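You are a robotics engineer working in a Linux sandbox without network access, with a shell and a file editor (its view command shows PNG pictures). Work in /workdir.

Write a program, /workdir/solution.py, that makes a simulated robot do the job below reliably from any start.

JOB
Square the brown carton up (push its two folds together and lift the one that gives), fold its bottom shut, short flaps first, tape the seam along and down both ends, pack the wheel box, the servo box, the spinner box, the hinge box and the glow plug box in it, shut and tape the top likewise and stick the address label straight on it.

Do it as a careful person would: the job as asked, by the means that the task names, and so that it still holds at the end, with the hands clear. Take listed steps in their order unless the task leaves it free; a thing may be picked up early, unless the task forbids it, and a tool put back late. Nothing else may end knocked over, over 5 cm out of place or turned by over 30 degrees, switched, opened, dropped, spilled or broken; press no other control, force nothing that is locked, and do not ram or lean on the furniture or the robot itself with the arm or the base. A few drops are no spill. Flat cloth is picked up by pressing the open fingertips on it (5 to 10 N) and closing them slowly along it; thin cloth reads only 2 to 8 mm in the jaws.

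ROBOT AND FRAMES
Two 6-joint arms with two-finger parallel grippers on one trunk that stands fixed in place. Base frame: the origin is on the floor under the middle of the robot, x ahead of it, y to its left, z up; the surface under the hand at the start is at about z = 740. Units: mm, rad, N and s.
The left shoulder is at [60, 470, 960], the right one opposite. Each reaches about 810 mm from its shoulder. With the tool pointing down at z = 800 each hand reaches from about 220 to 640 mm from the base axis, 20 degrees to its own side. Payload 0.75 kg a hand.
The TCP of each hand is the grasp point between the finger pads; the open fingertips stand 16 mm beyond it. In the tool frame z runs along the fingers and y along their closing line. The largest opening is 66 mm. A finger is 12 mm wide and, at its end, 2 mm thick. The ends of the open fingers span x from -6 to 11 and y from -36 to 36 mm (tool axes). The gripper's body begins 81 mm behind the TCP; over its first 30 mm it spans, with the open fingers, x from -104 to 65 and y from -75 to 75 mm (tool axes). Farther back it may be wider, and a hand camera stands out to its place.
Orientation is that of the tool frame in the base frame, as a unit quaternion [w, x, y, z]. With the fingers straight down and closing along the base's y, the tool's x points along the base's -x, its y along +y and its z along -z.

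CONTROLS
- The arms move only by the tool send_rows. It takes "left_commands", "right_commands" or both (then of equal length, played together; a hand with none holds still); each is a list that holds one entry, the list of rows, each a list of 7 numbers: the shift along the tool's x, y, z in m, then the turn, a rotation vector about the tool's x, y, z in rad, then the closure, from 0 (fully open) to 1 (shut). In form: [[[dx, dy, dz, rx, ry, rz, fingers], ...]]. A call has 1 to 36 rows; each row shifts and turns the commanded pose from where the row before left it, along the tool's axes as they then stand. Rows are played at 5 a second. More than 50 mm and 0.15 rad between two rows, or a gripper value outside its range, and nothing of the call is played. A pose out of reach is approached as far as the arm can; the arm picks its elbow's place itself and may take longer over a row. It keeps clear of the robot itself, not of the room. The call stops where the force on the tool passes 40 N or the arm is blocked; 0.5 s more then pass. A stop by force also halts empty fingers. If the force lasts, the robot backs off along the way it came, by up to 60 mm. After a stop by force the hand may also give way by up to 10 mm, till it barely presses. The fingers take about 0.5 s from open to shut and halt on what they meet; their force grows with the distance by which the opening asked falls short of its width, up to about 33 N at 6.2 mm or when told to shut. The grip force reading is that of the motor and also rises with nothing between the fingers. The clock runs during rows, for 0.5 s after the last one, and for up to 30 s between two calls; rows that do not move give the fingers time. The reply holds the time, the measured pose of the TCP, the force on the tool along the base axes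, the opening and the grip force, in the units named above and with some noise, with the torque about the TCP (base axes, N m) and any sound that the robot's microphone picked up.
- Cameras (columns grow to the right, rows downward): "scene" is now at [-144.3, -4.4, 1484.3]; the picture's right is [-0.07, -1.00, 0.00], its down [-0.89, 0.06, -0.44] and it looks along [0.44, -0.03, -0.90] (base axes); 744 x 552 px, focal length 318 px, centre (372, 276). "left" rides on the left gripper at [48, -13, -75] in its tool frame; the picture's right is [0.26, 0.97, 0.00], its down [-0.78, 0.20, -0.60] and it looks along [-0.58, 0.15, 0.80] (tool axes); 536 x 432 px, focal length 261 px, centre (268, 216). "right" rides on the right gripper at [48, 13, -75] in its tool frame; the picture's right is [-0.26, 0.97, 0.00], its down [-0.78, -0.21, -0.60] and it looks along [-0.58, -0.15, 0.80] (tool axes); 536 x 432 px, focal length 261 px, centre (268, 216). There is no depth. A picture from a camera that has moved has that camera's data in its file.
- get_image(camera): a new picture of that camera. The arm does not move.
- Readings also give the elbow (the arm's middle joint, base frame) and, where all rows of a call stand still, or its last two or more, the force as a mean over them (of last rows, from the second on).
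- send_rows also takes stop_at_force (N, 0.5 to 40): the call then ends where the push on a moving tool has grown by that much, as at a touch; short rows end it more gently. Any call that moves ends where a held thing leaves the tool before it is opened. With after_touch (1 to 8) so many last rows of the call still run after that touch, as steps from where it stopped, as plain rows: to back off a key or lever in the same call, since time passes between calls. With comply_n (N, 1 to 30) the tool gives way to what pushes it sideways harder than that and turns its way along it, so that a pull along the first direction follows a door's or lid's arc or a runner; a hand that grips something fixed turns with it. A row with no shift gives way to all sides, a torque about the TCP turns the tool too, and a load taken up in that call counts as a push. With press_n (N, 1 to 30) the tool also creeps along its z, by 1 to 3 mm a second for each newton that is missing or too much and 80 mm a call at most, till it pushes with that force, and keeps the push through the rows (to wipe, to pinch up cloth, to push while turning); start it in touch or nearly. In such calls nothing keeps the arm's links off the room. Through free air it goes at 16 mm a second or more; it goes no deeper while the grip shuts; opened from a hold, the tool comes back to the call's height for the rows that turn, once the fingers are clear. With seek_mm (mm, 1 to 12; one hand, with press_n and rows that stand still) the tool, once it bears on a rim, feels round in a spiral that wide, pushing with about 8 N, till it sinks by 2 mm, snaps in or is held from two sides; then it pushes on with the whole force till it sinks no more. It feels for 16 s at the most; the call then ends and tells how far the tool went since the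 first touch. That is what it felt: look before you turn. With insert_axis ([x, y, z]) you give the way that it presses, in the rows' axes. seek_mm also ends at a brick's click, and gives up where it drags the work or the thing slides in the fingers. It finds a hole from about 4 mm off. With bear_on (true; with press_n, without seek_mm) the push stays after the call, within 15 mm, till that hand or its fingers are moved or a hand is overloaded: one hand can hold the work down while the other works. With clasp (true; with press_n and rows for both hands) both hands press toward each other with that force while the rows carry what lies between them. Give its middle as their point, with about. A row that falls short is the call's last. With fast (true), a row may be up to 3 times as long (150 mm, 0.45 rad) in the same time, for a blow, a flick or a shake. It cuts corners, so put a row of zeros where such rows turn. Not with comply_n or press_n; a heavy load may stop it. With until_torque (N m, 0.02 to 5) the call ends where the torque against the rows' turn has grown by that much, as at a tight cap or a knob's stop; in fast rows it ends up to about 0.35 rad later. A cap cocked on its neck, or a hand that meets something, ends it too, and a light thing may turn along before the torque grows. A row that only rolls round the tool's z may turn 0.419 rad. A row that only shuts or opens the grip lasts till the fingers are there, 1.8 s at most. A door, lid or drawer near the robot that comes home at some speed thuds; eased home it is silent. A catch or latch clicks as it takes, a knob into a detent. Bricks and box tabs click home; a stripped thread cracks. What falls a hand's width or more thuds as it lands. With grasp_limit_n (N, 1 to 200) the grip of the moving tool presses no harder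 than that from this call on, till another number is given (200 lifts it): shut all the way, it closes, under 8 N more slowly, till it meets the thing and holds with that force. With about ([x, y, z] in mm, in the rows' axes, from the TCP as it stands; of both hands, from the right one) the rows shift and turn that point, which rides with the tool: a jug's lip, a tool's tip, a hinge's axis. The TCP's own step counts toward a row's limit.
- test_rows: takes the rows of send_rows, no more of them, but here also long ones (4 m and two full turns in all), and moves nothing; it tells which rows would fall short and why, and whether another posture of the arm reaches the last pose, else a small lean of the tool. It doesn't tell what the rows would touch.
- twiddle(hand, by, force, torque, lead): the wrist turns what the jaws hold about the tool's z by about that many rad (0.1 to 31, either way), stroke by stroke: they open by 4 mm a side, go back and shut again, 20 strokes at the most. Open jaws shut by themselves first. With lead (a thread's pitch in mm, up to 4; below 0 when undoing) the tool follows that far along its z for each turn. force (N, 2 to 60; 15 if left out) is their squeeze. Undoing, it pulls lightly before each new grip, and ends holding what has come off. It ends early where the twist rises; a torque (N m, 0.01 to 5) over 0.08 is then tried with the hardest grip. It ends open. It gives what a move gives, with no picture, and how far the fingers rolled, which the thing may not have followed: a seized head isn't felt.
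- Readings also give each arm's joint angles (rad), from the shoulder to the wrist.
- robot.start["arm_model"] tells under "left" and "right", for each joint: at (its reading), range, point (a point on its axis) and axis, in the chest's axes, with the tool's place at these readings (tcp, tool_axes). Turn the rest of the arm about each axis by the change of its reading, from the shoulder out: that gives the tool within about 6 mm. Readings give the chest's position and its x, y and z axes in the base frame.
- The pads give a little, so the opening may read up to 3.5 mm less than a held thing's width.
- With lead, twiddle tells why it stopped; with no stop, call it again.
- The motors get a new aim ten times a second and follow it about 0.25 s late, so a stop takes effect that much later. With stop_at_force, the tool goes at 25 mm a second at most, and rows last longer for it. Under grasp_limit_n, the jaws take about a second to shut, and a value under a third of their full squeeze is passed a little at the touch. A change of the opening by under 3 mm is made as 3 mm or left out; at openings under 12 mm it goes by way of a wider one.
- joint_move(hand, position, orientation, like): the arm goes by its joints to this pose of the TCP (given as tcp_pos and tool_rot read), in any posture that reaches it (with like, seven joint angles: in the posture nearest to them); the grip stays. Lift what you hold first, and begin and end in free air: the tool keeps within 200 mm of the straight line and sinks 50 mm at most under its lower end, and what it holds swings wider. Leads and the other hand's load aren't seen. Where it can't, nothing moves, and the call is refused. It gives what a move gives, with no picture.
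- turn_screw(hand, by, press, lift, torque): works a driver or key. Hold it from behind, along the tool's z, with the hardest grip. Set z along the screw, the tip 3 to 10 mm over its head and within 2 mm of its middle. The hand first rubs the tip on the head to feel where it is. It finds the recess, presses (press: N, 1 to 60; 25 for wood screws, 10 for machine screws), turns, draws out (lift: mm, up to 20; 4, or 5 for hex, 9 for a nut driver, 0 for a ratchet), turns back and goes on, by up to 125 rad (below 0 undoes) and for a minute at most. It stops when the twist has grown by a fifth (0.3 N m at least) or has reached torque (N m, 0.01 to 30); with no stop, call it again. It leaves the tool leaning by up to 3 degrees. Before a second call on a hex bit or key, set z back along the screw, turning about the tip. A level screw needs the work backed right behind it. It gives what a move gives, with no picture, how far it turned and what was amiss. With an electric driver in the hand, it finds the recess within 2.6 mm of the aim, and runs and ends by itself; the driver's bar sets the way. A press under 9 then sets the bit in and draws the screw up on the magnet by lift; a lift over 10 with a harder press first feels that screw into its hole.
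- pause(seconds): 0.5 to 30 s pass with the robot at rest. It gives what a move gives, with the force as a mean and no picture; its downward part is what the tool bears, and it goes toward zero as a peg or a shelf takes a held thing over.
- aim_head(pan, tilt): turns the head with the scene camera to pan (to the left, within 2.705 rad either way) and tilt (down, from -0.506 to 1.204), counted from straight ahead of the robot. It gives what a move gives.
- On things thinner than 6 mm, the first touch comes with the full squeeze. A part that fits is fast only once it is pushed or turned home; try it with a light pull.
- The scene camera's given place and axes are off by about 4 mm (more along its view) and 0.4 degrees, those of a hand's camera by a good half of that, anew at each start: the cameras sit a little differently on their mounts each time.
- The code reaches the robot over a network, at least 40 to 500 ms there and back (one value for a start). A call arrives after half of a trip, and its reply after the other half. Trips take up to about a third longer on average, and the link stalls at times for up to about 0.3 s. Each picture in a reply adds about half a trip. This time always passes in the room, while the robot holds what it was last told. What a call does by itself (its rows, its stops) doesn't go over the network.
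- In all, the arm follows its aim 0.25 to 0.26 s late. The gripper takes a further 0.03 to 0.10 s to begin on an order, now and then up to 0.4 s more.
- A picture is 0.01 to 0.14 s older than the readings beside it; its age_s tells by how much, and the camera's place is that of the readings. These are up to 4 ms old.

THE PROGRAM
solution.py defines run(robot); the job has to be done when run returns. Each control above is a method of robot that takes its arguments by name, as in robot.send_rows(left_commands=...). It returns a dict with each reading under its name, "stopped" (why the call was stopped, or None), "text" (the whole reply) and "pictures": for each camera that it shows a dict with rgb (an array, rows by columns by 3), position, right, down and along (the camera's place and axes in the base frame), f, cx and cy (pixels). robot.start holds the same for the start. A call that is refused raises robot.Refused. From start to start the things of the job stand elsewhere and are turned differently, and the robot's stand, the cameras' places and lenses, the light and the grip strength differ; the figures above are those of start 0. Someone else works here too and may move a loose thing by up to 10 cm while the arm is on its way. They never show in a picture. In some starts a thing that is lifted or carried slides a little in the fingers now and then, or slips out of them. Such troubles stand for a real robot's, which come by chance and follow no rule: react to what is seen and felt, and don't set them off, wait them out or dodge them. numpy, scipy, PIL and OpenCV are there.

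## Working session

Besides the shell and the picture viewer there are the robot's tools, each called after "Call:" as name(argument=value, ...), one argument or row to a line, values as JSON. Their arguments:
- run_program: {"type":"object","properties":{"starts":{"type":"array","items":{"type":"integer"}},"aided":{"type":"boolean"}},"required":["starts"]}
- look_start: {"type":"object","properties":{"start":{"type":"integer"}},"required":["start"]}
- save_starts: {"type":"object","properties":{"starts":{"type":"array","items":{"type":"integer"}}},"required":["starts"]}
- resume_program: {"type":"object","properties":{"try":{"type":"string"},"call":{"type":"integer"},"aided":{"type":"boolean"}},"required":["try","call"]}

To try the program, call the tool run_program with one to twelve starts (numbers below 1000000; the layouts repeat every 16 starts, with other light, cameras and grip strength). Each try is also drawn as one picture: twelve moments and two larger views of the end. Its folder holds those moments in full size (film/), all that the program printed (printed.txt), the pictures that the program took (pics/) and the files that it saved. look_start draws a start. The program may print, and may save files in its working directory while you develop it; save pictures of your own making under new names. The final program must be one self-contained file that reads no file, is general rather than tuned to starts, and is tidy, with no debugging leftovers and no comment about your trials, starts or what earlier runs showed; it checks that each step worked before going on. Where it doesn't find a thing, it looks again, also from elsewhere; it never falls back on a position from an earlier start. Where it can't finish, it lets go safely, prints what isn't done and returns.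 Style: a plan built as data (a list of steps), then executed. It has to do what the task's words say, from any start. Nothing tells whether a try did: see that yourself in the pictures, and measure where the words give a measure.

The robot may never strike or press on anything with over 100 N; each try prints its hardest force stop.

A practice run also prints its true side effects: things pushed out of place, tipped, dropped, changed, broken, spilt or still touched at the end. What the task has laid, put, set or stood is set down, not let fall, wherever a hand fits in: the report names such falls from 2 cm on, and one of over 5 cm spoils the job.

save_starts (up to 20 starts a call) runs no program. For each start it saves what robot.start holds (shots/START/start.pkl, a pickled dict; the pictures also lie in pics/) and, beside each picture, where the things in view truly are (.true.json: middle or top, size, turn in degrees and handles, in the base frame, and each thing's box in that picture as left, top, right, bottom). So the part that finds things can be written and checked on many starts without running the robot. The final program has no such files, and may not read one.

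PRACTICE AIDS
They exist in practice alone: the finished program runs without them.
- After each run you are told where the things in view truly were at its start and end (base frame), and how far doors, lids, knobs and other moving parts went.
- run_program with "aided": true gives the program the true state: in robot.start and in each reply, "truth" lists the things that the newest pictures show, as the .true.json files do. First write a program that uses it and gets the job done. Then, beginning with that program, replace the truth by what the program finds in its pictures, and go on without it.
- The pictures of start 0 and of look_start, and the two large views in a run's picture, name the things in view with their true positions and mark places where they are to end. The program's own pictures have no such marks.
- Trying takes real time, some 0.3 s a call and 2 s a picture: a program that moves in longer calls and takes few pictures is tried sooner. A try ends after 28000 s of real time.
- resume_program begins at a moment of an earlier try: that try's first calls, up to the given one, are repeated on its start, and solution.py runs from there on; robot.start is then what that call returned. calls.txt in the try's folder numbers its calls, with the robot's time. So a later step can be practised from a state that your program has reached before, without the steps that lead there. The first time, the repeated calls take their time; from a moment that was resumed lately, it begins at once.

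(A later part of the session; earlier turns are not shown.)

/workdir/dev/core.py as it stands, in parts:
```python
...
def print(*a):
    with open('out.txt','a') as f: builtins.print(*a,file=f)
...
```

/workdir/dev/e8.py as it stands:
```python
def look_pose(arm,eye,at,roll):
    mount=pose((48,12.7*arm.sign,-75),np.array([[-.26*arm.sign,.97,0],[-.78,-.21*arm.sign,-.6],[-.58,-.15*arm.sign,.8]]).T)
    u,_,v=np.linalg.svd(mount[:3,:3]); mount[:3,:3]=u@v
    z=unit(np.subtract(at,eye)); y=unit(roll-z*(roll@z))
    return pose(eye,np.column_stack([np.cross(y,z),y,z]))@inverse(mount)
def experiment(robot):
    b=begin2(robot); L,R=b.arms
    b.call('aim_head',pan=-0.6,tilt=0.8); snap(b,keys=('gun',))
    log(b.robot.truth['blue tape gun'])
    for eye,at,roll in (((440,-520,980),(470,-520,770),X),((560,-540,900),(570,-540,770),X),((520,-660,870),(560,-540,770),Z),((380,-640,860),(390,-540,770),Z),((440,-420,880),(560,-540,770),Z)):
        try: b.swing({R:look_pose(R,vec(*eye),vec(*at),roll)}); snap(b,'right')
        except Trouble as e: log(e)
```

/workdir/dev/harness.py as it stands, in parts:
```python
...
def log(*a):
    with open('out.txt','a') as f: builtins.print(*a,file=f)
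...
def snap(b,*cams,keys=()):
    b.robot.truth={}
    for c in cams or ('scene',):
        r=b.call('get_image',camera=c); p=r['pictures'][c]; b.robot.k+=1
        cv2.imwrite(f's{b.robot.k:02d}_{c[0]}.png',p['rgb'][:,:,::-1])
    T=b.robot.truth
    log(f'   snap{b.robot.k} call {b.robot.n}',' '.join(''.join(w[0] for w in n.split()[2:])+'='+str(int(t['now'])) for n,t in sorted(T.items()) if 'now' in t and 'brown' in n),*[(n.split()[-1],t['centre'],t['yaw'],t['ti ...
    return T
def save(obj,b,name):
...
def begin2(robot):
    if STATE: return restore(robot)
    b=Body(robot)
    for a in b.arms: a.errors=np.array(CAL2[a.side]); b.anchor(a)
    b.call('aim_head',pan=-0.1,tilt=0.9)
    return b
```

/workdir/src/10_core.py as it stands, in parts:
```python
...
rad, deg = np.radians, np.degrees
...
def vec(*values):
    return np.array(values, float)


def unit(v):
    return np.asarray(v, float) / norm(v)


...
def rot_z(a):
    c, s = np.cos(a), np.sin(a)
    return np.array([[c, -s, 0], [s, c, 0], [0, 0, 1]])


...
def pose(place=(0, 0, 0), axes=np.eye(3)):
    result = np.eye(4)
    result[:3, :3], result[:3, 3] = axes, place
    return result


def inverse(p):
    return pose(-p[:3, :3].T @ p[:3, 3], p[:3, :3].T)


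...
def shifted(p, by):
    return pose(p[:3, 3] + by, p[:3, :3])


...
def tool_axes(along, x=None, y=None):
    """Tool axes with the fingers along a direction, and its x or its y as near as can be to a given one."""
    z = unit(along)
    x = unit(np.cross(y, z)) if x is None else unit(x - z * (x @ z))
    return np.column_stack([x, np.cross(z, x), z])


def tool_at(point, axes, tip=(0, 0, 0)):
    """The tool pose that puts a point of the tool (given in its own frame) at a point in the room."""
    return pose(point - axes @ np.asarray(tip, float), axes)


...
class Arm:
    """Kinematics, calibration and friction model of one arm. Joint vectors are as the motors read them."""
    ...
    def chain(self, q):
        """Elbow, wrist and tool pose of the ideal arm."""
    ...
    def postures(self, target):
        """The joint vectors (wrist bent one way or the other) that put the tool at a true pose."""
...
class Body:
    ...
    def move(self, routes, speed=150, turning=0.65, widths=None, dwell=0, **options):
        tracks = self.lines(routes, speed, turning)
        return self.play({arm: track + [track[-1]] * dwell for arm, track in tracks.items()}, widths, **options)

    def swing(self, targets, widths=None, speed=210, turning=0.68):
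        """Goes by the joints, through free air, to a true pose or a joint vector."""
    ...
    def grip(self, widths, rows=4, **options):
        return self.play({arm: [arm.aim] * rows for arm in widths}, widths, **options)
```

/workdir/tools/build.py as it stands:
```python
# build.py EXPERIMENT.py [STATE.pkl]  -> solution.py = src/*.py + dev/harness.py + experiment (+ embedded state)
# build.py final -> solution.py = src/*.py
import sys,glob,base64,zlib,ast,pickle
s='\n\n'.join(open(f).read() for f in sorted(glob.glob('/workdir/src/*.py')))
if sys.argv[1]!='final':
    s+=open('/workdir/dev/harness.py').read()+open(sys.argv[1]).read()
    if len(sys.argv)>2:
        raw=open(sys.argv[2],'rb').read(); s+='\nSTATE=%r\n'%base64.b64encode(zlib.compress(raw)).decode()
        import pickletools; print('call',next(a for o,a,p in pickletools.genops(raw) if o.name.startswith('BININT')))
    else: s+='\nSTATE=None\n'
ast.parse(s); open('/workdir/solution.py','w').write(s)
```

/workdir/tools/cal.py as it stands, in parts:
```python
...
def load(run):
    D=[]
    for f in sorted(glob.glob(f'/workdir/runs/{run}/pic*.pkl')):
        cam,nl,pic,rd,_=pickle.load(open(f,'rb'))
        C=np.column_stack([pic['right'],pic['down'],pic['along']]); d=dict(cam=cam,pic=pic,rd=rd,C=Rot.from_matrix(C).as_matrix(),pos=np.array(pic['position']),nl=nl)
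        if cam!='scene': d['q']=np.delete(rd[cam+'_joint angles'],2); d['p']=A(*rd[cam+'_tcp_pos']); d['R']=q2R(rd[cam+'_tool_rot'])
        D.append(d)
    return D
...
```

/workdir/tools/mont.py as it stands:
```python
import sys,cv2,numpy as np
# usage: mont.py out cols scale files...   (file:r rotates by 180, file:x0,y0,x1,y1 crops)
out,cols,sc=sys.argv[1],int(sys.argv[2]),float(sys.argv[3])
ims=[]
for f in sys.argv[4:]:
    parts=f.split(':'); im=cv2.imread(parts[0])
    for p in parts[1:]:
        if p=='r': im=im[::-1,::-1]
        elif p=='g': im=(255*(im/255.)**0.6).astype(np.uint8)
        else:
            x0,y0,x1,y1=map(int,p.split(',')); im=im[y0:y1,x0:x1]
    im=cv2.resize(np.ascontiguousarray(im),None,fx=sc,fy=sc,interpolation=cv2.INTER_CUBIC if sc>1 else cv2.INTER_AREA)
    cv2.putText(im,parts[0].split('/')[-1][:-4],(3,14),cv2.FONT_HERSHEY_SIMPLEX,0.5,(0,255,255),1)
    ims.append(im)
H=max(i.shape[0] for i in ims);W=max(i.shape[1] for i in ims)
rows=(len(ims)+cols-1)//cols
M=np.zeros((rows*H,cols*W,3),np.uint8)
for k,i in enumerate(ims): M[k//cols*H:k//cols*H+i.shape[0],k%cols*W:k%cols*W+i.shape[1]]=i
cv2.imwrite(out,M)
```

View /workdir/v/a.png

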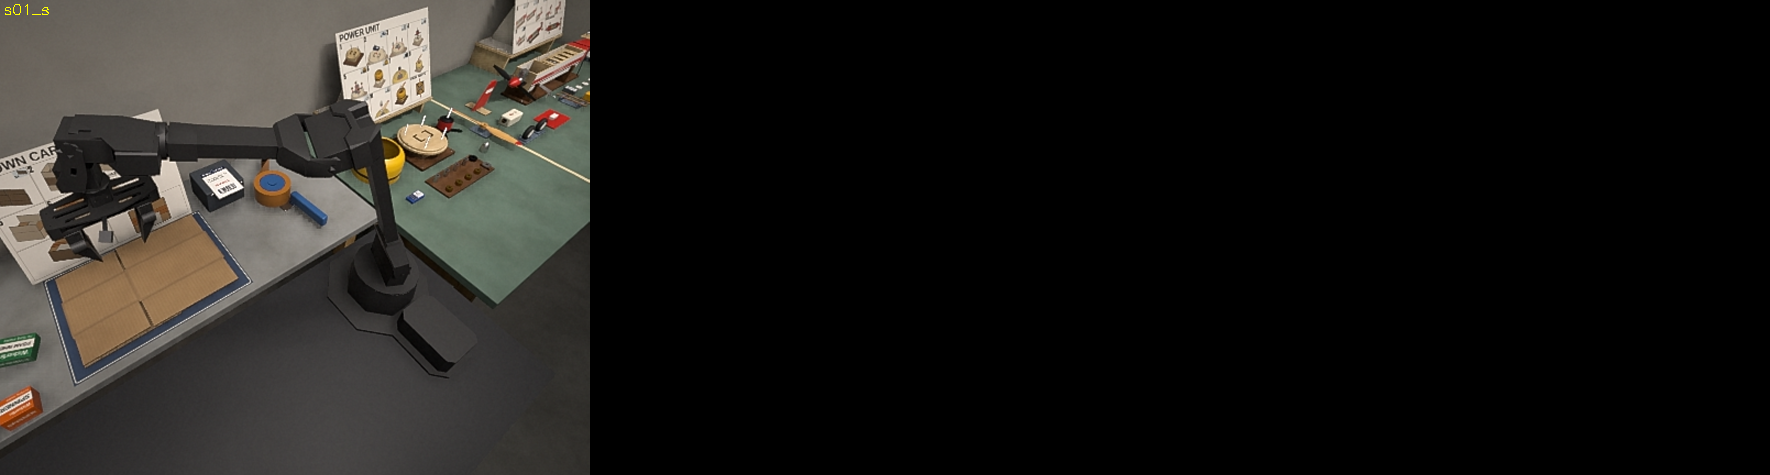

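```bash
cd /workdir; sed -i "/log(b.robot.truth\['blue tape gun'\])/d; s/snap(b,'right')/log(snap(b,'right').get('blue tape gun'))/" dev/e8.py; python3 tools/build.py dev/e8.py
```

```text
(no output)
```

Call:
run_program(
  starts=[2],
  aided=true,
)

```text
start 2: the program ran to its end; ended at 19 s after 13 calls; force stops 0; side effects: none; picture: runs/020_start2/film.png
truly, at the start (base frame, mm): brown carton middle [420.0, -10.0, 742.0], turned -90.0 degrees; wheel box middle [407.0, 209.0, 753.0], turned 68.0 degrees; brown carton inside top [375.0, -10.0, 818.0], turned -90.0 degrees; servo box middle [318.0, 365.0, 755.0], turned -176.0 degrees; spinner box middle [278.0, 212.0, 760.0], turned 89.0 degrees; hinge box middle [498.0, 342.0, 750.0], turned -34.0 degrees; glow plug box middle [283.0, 283.0, 751.0], turned 179.0 degrees; address label middle [555.0, -375.0, 815.0], turned -90.0 degrees; brown carton front bottom flap middle [331.0, -10.0, 742.0], turned to 0.0 degrees (shut 90.0, open 0.0); brown carton left bottom flap middle [335.0, 25.0, 748.0], turned to 0.0 degrees (shut 90.0, open 0.0); brown carton back bottom flap middle [331.0, -160.0, 751.0], turned to 0.0 degrees (shut 90.0, open 0.0); brown carton left wall middle [420.0, 25.0, 748.0], turned to 2.0 degrees (shut 90.0, open 0.0); brown carton back wall middle [420.0, -160.0, 751.0], turned to 178.0 degrees (shut 90.0, open 0.0); brown carton left top flap middle [505.0, 25.0, 748.0], turned to 0.0 degrees (shut 90.0, open 0.0); brown carton front top flap middle [509.0, -10.0, 742.0], turned to 0.0 degrees (shut 90.0, open 0.0); brown carton back top flap middle [509.0, -160.0, 751.0], turned to 0.0 degrees (shut 90.0, open 0.0)
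truly, at the end (base frame, mm): brown carton middle [420.0, -10.0, 742.0], turned -90.0 degrees; wheel box middle [407.0, 209.0, 753.0], turned 68.0 degrees; brown carton inside top [375.0, -10.0, 818.0], turned -90.0 degrees; servo box middle [318.0, 365.0, 755.0], turned -176.0 degrees; spinner box middle [278.0, 212.0, 760.0], turned 89.0 degrees; hinge box middle [498.0, 342.0, 750.0], turned -34.0 degrees; glow plug box middle [283.0, 283.0, 751.0], turned 179.0 degrees; address label middle [555.0, -375.0, 815.0], turned -90.0 degrees; blue tape gun middle [490.0, -488.0, 769.0], turned -16.0 degrees; label feeder middle [581.0, -375.0, 777.0], turned -90.0 degrees; brown carton back top flap middle [509.0, -160.0, 751.0], turned to 0.0 degrees (shut 90.0, open 0.0); brown carton back wall middle [420.0, -160.0, 751.0], turned to 178.0 degrees (shut 90.0, open 0.0); brown carton left wall middle [420.0, 25.0, 748.0], turned to 2.0 degrees (shut 90.0, open 0.0); brown carton left top flap middle [505.0, 25.0, 748.0], turned to 0.0 degrees (shut 90.0, open 0.0); brown carton back bottom flap middle [331.0, -160.0, 751.0], turned to 0.0 degrees (shut 90.0, open 0.0); brown carton left bottom flap middle [335.0, 25.0, 748.0], turned to 0.0 degrees (shut 90.0, open 0.0)
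truly, parts that move: brown carton front bottom flap turns from 90 (shut) to 0 (open) degrees: 0 at the start, 0 to 0 on the way, 0 at the end; brown carton left bottom flap turns from 90 (shut) to 0 (open) degrees: 0 at the start, 0 to 0 on the way, 0 at the end; brown carton back bottom flap turns from 90 (shut) to 0 (open) degrees: 0 at the start, 0 to 0 on the way, 0 at the end; brown carton left wall turns from 90 (shut) to 0 (open) degrees: 2 at the start, 2 to 2 on the way, 2 at the end; brown carton back wall turns from 90 (shut) to 0 (open) degrees: 178 at the start, 178 to 178 on the way, 178 at the end; brown carton left top flap turns from 90 (shut) to 0 (open) degrees: 0 at the start, 0 to 0 on the way, 0 at the end; brown carton front top flap turns from 90 (shut) to 0 (open) degrees: 0 at the start, 0 to 0 on the way, 0 at the end; brown carton back top flap turns from 90 (shut) to 0 (open) degrees: 0 at the start, 0 to 0 on the way, 0 at the end
```

```bash
cd /workdir; d=$(tools/last); cat $d/out.txt | cut -c1-300; python3 tools/mont.py v/a.png 3 1.1 $(ls $d/s0*_r.png)
```

```text
   snap1 call 5 bbf=0 btf=0 bw=178 fbf=0 ftf=0 lbf=0 ltf=0 lw=2 ('carton', [420.0, -10.0, 742.0], -90.0, 0)
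  6     9s r goal [ 448. -520.  890.] err [-0.3  2.2 -2.6] 0.3 F [-1.2 -0.2  2. ] w 66.1 g 0.1 
   snap2 call 7 bw=178 ftf=0 lbf=0 ltf=0 lw=2 ('carton', [420.0, -10.0, 742.0], -90.0, 0)
{'name': 'blue tape gun', 'centre': [454.0, -518.0, 769.0], 'size': [307.0, 125.0, 58.0], 'yaw': 5.0, 'tilt': 0, 'foot_top_z': [740.0, 798.0], 'handles': [[362.0, -543.0, 769.0]]}
the right arm cannot reach [ 562. -540.  810.]
  8    12s r goal [ 541. -596.  810.] err [ 0.8 -0.8 -0.2] 0.5 F [-7.5  4.1  1.2] w 66.1 g 0.0 
   snap3 call 9 fbf=0 ftf=0 lbf=0 ltf=0 lw=2 ('carton', [420.0, -10.0, 742.0], -90.0, 0)
{'name': 'blue tape gun', 'centre': [454.0, -518.0, 769.0], 'size': [307.0, 125.0, 58.0], 'yaw': 5.0, 'tilt': 0, 'foot_top_z': [740.0, 798.0], 'handles': [[362.0, -543.0, 769.0]]}
 10    14s r goal [ 386. -577.  796.] err [ 3.8 -0.3 -1.1] 0.1 F [ 5.8 -2.5 -2.7] w 66.1 g 0.0 
   snap4 call 11 lbf=0 ltf=0 lw=2 rw=2 ('carton', [420.0, -10.0, 742.0], -90.0, 0)
{'name': 'blue tape gun', 'centre': [454.0, -518.0, 769.0], 'size': [307.0, 125.0, 58.0], 'yaw': 5.0, 'tilt': 0, 'foot_top_z': [740.0, 798.0], 'handles': [[362.0, -543.0, 769.0]]}
 12    19s r goal [ 491. -471.  827.] err [ 0.8 -0.5  0.8] 0.3 F [-5.3 -1.   2. ] w 66.1 g 0.1 
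   snap5 call 13 bbf=0 btf=0 bw=178 lbf=0 ltf=0 lw=2 ('carton', [420.0, -10.0, 742.0], -90.0, 0)
{'name': 'blue tape gun', 'centre': [490.0, -488.0, 769.0], 'size': [307.0, 125.0, 58.0], 'yaw': -16.0, 'tilt': 0, 'foot_top_z': [740.0, 798.0], 'handles': [[395.0, -479.0, 769.0]]}
```

View /workdir/v/a.png

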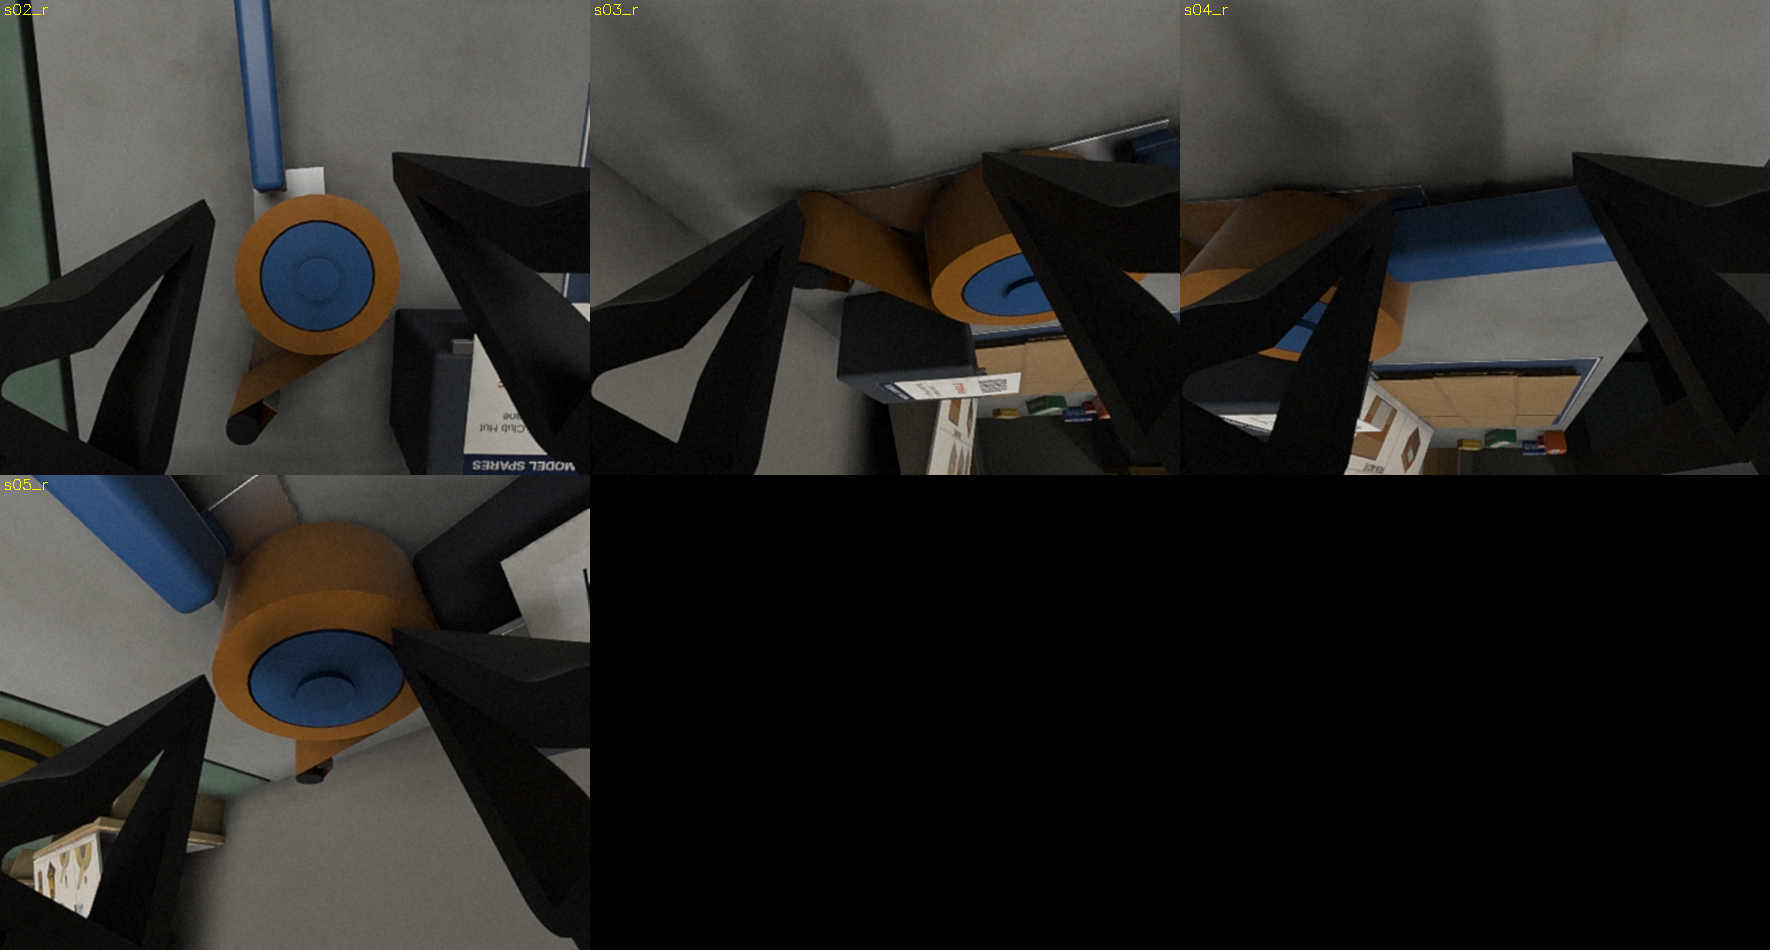

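```bash
cd /workdir; cat > tools/off.py <<'E'
# offline access to src: from off import *
import glob,pickle,sys
exec('\n'.join(open(f).read() for f in sorted(glob.glob('/workdir/src/*.py'))))
np.set_printoptions(precision=2,suppress=True,linewidth=200)
START=lambda n:pickle.load(open(f'/workdir/shots/{n}/start.pkl','rb'))
L,R=Arm('left',START(2)),Arm('right',START(2))
E
cat > /tmp/t.py <<'E'
import sys; sys.path.insert(0,'/workdir/tools')
from off import *
for g in (30,45,60):
  grasp=tool_at(vec(38,0,-19),tool_axes((np.sin(rad(g)),0,-np.cos(rad(g))),y=Y),(0,0,17))
  G=pose((362,-543,769),rot_z(rad(5)))
  print(g,R.postures(G@grasp)[0], R.chain(R.postures(G@grasp)[0])[1])
  def gun(p,lean,yaw=0):
    A=rot_z(yaw)@np.column_stack([-Z,-Y,-X])@rot_z(-rad(lean)); return tool_at(p,A,(236,-34,0))
  for p,lean in (((420,-150,765),0),((420,-50,765),50),((400,-160,850),0),((400,-160,927),0),((400,60,927),0),((400,60,850),50),((400,60,850),-50)):
    P=gun(vec(*p),lean); print('  ',p,lean,P[:3,3].round(),*R.postures(P@grasp))
E
python3 /tmp/t.py
```

```text
30 [-0.33  0.33  2.5   2.29  0.27 -2.67] [ 291.89 -549.13  937.71]
   (420, -150, 765) 0 [ 420. -184. 1001.] [ 0.98  0.14  2.06 -1.41  0.82 -1.17] [ 0.98  0.14  2.06  1.74 -0.82  1.97]
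   (420, -50, 765) 50 [ 420. -253.  891.] [ 0.71  0.35  2.48 -2.8   0.95  0.83] [ 0.71  0.35  2.48  0.34 -0.95 -2.31]
   (400, -160, 850) 0 [ 400. -194. 1086.] [ 1.02 -0.05  1.98 -1.18  0.92 -1.5 ] [ 1.02 -0.05  1.98  1.96 -0.92  1.65]
   (400, -160, 927) 0 [ 400. -194. 1163.] [ 1.02 -0.11  1.78 -1.02  1.04 -1.77] [ 1.02 -0.11  1.78  2.12 -1.04  1.37]
   (400, 60, 927) 0 [ 400.   26. 1163.] [ 1.24  0.68  0.63 -0.97  1.43 -1.97] [ 1.24  0.68  0.63  2.17 -1.43  1.18]
   (400, 60, 850) 50 [ 400. -143.  976.] [ 1.01  0.21  2.19 -2.17  0.7   0.31] [ 1.01  0.21  2.19  0.98 -0.7  -2.83]
   (400, 60, 850) -50 [ 400.  219. 1028.]
45 [-0.42  0.46  2.62  2.6   0.73 -3.1 ] [ 247.17 -553.05  903.27]
   (420, -150, 765) 0 [ 420. -184. 1001.] [ 0.9   0.12  1.91 -0.9   0.78 -1.68] [ 0.9   0.12  1.91  2.24 -0.78  1.46]
   (420, -50, 765) 50 [ 420. -253.  891.] [0.52 0.25 2.45 2.95 0.66 1.13] [ 0.52  0.25  2.45 -0.2  -0.66 -2.01]
   (400, -160, 850) 0 [ 400. -194. 1086.] [ 0.93 -0.03  1.8  -0.75  0.98 -1.9 ] [ 0.93 -0.03  1.8   2.39 -0.98  1.24]
   (400, -160, 927) 0 [ 400. -194. 1163.] [ 0.93 -0.05  1.57 -0.66  1.18 -2.09] [ 0.93 -0.05  1.57  2.48 -1.18  1.05]
   (400, 60, 927) 0 [ 400.   26. 1163.]
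   (400, 60, 850) 50 [ 400. -143.  976.] [ 0.86  0.11  2.19 -2.51  0.31  0.52] [ 0.86  0.11  2.19  0.63 -0.31 -2.62]
   (400, 60, 850) -50 [ 400.  219. 1028.]
60 [-0.51  0.7   2.66  2.6   1.22  3.02] [ 212.86 -556.05  858.38]
   (420, -150, 765) 0 [ 420. -184. 1001.] [ 0.81  0.17  1.72 -0.47  0.93 -2.1 ] [ 0.81  0.17  1.72  2.67 -0.93  1.04]
   (420, -50, 765) 50 [ 420. -253.  891.] [0.36 0.23 2.34 2.15 0.56 1.76] [ 0.36  0.23  2.34 -1.   -0.56 -1.39]
   (400, -160, 850) 0 [ 400. -194. 1086.] [ 0.83  0.05  1.59 -0.41  1.16 -2.21] [ 0.83  0.05  1.59  2.73 -1.16  0.93]
   (400, -160, 927) 0 [ 400. -194. 1163.] [ 0.83  0.06  1.32 -0.38  1.4  -2.31] [ 0.83  0.06  1.32  2.76 -1.4   0.83]
   (400, 60, 927) 0 [ 400.   26. 1163.]
   (400, 60, 850) 50 [ 400. -143.  976.] [0.7  0.1  2.12 1.81 0.19 2.38] [ 0.7   0.1   2.12 -1.34 -0.19 -0.76]
   (400, 60, 850) -50 [ 400.  219. 1028.]
```

```bash
cd /workdir; cat > dev/e8.py <<'E'
def look_pose(arm,eye,at,roll):
    mount=pose((48,12.7*arm.sign,-75),np.array([[-.26*arm.sign,.97,0],[-.78,-.21*arm.sign,-.6],[-.58,-.15*arm.sign,.8]]).T)
    u,_,v=np.linalg.svd(mount[:3,:3]); mount[:3,:3]=u@v
    z=unit(np.subtract(at,eye)); y=unit(roll-z*(roll@z))
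    return pose(eye,np.column_stack([np.cross(y,z),y,z]))@inverse(mount)
g=45
GRASP=tool_at(vec(40,0,-19),tool_axes((np.sin(rad(g)),0,-np.cos(rad(g))),y=Y),(0,0,17))
def gun(p,lean):
    return tool_at(vec(*p),np.column_stack([-Z,X,-Y])@rot_z(rad(lean)),(236,-34,0))@GRASP
def experiment(robot):
    b=begin2(robot); L,R=b.arms
    G=pose((362,-543,769),rot_z(rad(5))); P=G@GRASP
    q=R.postures(shifted(P,90*Z))[1]; log(q,R.aim)
    b.swing({R:R.postures(shifted(P,200*Z))[1]},widths={R:50}); b.move({R:[shifted(P,60*Z),P]}); snap(b,'right',keys=('gun',))
    b.grip({R:0}); snap(b,'right',keys=('gun',))
    b.move({R:shifted(P,30*Z)},speed=40); snap(b,'right',keys=('gun',))
    b.move({R:shifted(P,280*Z)}); snap(b,'right','scene',keys=('gun',))
    T=gun((470,-150,900),0); log(R.postures(T),R.aim, gun((470,-150,900),30)[:3,3]-T[:3,3])
    q=min(R.postures(T),key=lambda q:abs(q-R.aim).sum())
    b.swing({R:q,L:tool_at(vec(420,10,790),tool_axes((0,-.7,-.7),x=Z),(0,0,17))}); snap(b,'right','scene','left',keys=('gun',))
    b.move({R:gun((470,-150,785),0),L:tool_at(vec(420,10,745),tool_axes((0,-.7,-.7),x=Z),(0,0,17))}); snap(b,'left',keys=('gun',))
    save(b,b,'gun')
E
python3 tools/build.py dev/e8.py
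```

```text
(no output)
```

Call:
run_program(
  starts=[2],
  aided=true,
)

```text
start 2: the program ran to its end; ended at 29 s after 19 calls; force stops 0; side effects: sc gun is still touched; sc wheels is still touched; sc gun does not stay where it was left; picture: runs/021_start2/film.png
truly, at the start (base frame, mm): brown carton middle [420.0, -10.0, 742.0], turned -90.0 degrees; wheel box middle [407.0, 209.0, 753.0], turned 68.0 degrees; brown carton inside top [375.0, -10.0, 818.0], turned -90.0 degrees; servo box middle [318.0, 365.0, 755.0], turned -176.0 degrees; spinner box middle [278.0, 212.0, 760.0], turned 89.0 degrees; hinge box middle [498.0, 342.0, 750.0], turned -34.0 degrees; glow plug box middle [283.0, 283.0, 751.0], turned 179.0 degrees; address label middle [555.0, -375.0, 815.0], turned -90.0 degrees; brown carton front bottom flap middle [331.0, -10.0, 742.0], turned to 0.0 degrees (shut 90.0, open 0.0); brown carton left bottom flap middle [335.0, 25.0, 748.0], turned to 0.0 degrees (shut 90.0, open 0.0); brown carton back bottom flap middle [331.0, -160.0, 751.0], turned to 0.0 degrees (shut 90.0, open 0.0); brown carton left wall middle [420.0, 25.0, 748.0], turned to 2.0 degrees (shut 90.0, open 0.0); brown carton back wall middle [420.0, -160.0, 751.0], turned to 178.0 degrees (shut 90.0, open 0.0); brown carton left top flap middle [505.0, 25.0, 748.0], turned to 0.0 degrees (shut 90.0, open 0.0); brown carton front top flap middle [509.0, -10.0, 742.0], turned to 0.0 degrees (shut 90.0, open 0.0); brown carton back top flap middle [509.0, -160.0, 751.0], turned to 0.0 degrees (shut 90.0, open 0.0)
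truly, at the end (base frame, mm): wheel box middle [408.0, 205.0, 764.0], turned 67.0 degrees; brown carton inside top [375.0, -10.0, 818.0], turned -90.0 degrees; servo box middle [318.0, 365.0, 755.0], turned -176.0 degrees; spinner box middle [278.0, 212.0, 760.0], turned 89.0 degrees; hinge box middle [498.0, 342.0, 750.0], turned -34.0 degrees; glow plug box middle [283.0, 283.0, 751.0], turned 179.0 degrees; address label middle [555.0, -375.0, 815.0], turned -90.0 degrees; brown carton left wall middle [420.0, 25.0, 748.0], turned to 2.0 degrees (shut 90.0, open 0.0); brown carton left top flap middle [505.0, 25.0, 748.0], turned to 0.0 degrees (shut 90.0, open 0.0); brown carton left bottom flap middle [335.0, 25.0, 748.0], turned to 0.0 degrees (shut 90.0, open 0.0); brown carton front top flap middle [509.0, -10.0, 742.0], turned to 0.0 degrees (shut 90.0, open 0.0); blue tape gun middle [519.0, -147.0, 914.0], turned 97.0 degrees; brown carton front bottom flap middle [331.0, -10.0, 742.0], turned to 0.0 degrees (shut 90.0, open 0.0); brown carton back wall middle [420.0, -160.0, 751.0], turned to 178.0 degrees (shut 90.0, open 0.0); brown carton back top flap middle [509.0, -160.0, 751.0], turned to 0.0 degrees (shut 90.0, open 0.0); carton leaflet middle [627.0, -65.0, 885.0], turned -90.0 degrees
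truly, parts that move: brown carton front bottom flap turns from 90 (shut) to 0 (open) degrees: 0 at the start, 0 to 0 on the way, 0 at the end; brown carton left bottom flap turns from 90 (shut) to 0 (open) degrees: 0 at the start, 0 to 0 on the way, 0 at the end; brown carton back bottom flap turns from 90 (shut) to 0 (open) degrees: 0 at the start, 0 to 0 on the way, 0 at the end; brown carton left wall turns from 90 (shut) to 0 (open) degrees: 2 at the start, 2 to 2 on the way, 2 at the end; brown carton back wall turns from 90 (shut) to 0 (open) degrees: 178 at the start, 178 to 178 on the way, 178 at the end; brown carton left top flap turns from 90 (shut) to 0 (open) degrees: 0 at the start, 0 to 0 on the way, 0 at the end; brown carton front top flap turns from 90 (shut) to 0 (open) degrees: 0 at the start, 0 to 0 on the way, 0 at the end; brown carton back top flap turns from 90 (shut) to 0 (open) degrees: 0 at the start, 0 to 0 on the way, 0 at the end
```

```bash
cd /workdir; d=$(tools/last); cat $d/out.txt | sed 's/[a-z]\+f=-\?0 //g' | cut -c1-250; python3 tools/mont.py v/a.png 3 1 $d/s02_r.png $d/s04_r.png $d/s06_r.png $d/s07_s.png:130,20,666,452 $d/s08_l.png $d/s09_l.png
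```

```text
[-0.4  0.   2.6 -1.  -0.4  0.6] [1.1 0.4 1.1 0.  1.7 1.1]
  4     8s r goal [ 390. -541.  962.] err [-0.1  1.7  6. ] 0.5 F [ 6.5 -2.1 -0.5] w 50.1 g 0.1 
  5    11s r goal [ 390. -541.  762.] err [ 2.6 -2.   1.2] 0.3 F [-3.7  1.9  5.9] w 50.1 g 0.1 
   snap1 call 6 bw=178 lw=2 ('carton', [420.0, -10.0, 742.0], -90.0, 0) ('gun', [456.0, -518.0, 769.0], 5.0, 0)
  7    13s r goal [ 390. -541.  762.] err [ 2.7 -2.1 -0.4] 0.5 F [-2.3  2.1  5.1] w 21.6 g 33.1 
   snap2 call 8 bw=178 lw=2 ('carton', [420.0, -10.0, 742.0], -90.0, 0) ('gun', [456.0, -519.0, 769.0], 6.0, 0)
  9    15s r goal [ 390. -541.  792.] err [-3.3 -1.  -5.5] 1.1 F [ 4.4 -2.  -9.2] w 21.6 g 32.9 
   snap3 call 10 bw=178 lw=2 ('carton', [420.0, -10.0, 742.0], -90.0, 0) ('gun', [451.0, -518.0, 787.0], 5.0, 6)
 11    18s r goal [ 390. -541. 1042.] err [-1.5 -0.  -4.9] 1.5 F [ 1.7 -0.4 -9.1] w 21.6 g 33.2 
   snap5 call 13 lw=2 ('carton', [420.0, -10.0, 742.0], -90.0, 0) ('gun', [454.0, -516.0, 1037.0], 5.0, 7)
[array([0.4, 0.5, 0.9, 0.8, 1.5, 1.9]), array([ 0.4,  0.5,  0.9, -2.4, -1.4, -1.2])] [-0.4 -0.5  2.3 -2.5 -0.7  2.3] [-108.6    0.   -10.9]
 14    26s r goal [ 504. -143. 1108.] err [ 0.4 -2.3 -7.7] 1.5 F [-10.9  -4.8  -9.8] w 21.6 g 32.9 
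 14    26s l goal [420.  22. 802.] err [-0.8  0.5 -0.7] 0.2 F [ 1.  -0.8  2.7] w 66.1 g 0.1 
   snap8 call 17 bw=178 lw=2 ('carton', [420.0, -10.0, 742.0], -90.0, 0) ('gun', [520.0, -148.0, 1031.0], 99.0, 95)
 18    29s r goal [ 504. -143.  993.] err [-0.8 -1.3 -9.3] 1.1 F [ 0.5 -0.3 -2.3] w 21.6 g 32.7 
 18    29s l goal [420.  22. 757.] err [ 3.7 -4.7 15.8] 1.2 F [-5.   4.1 18. ] w 66.1 g 0.0 
   snap9 call 19 bw=178 lw=2 ('gun', [519.0, -147.0, 914.0], 97.0, 95)
== saved gun at call 19 t 28.9
```

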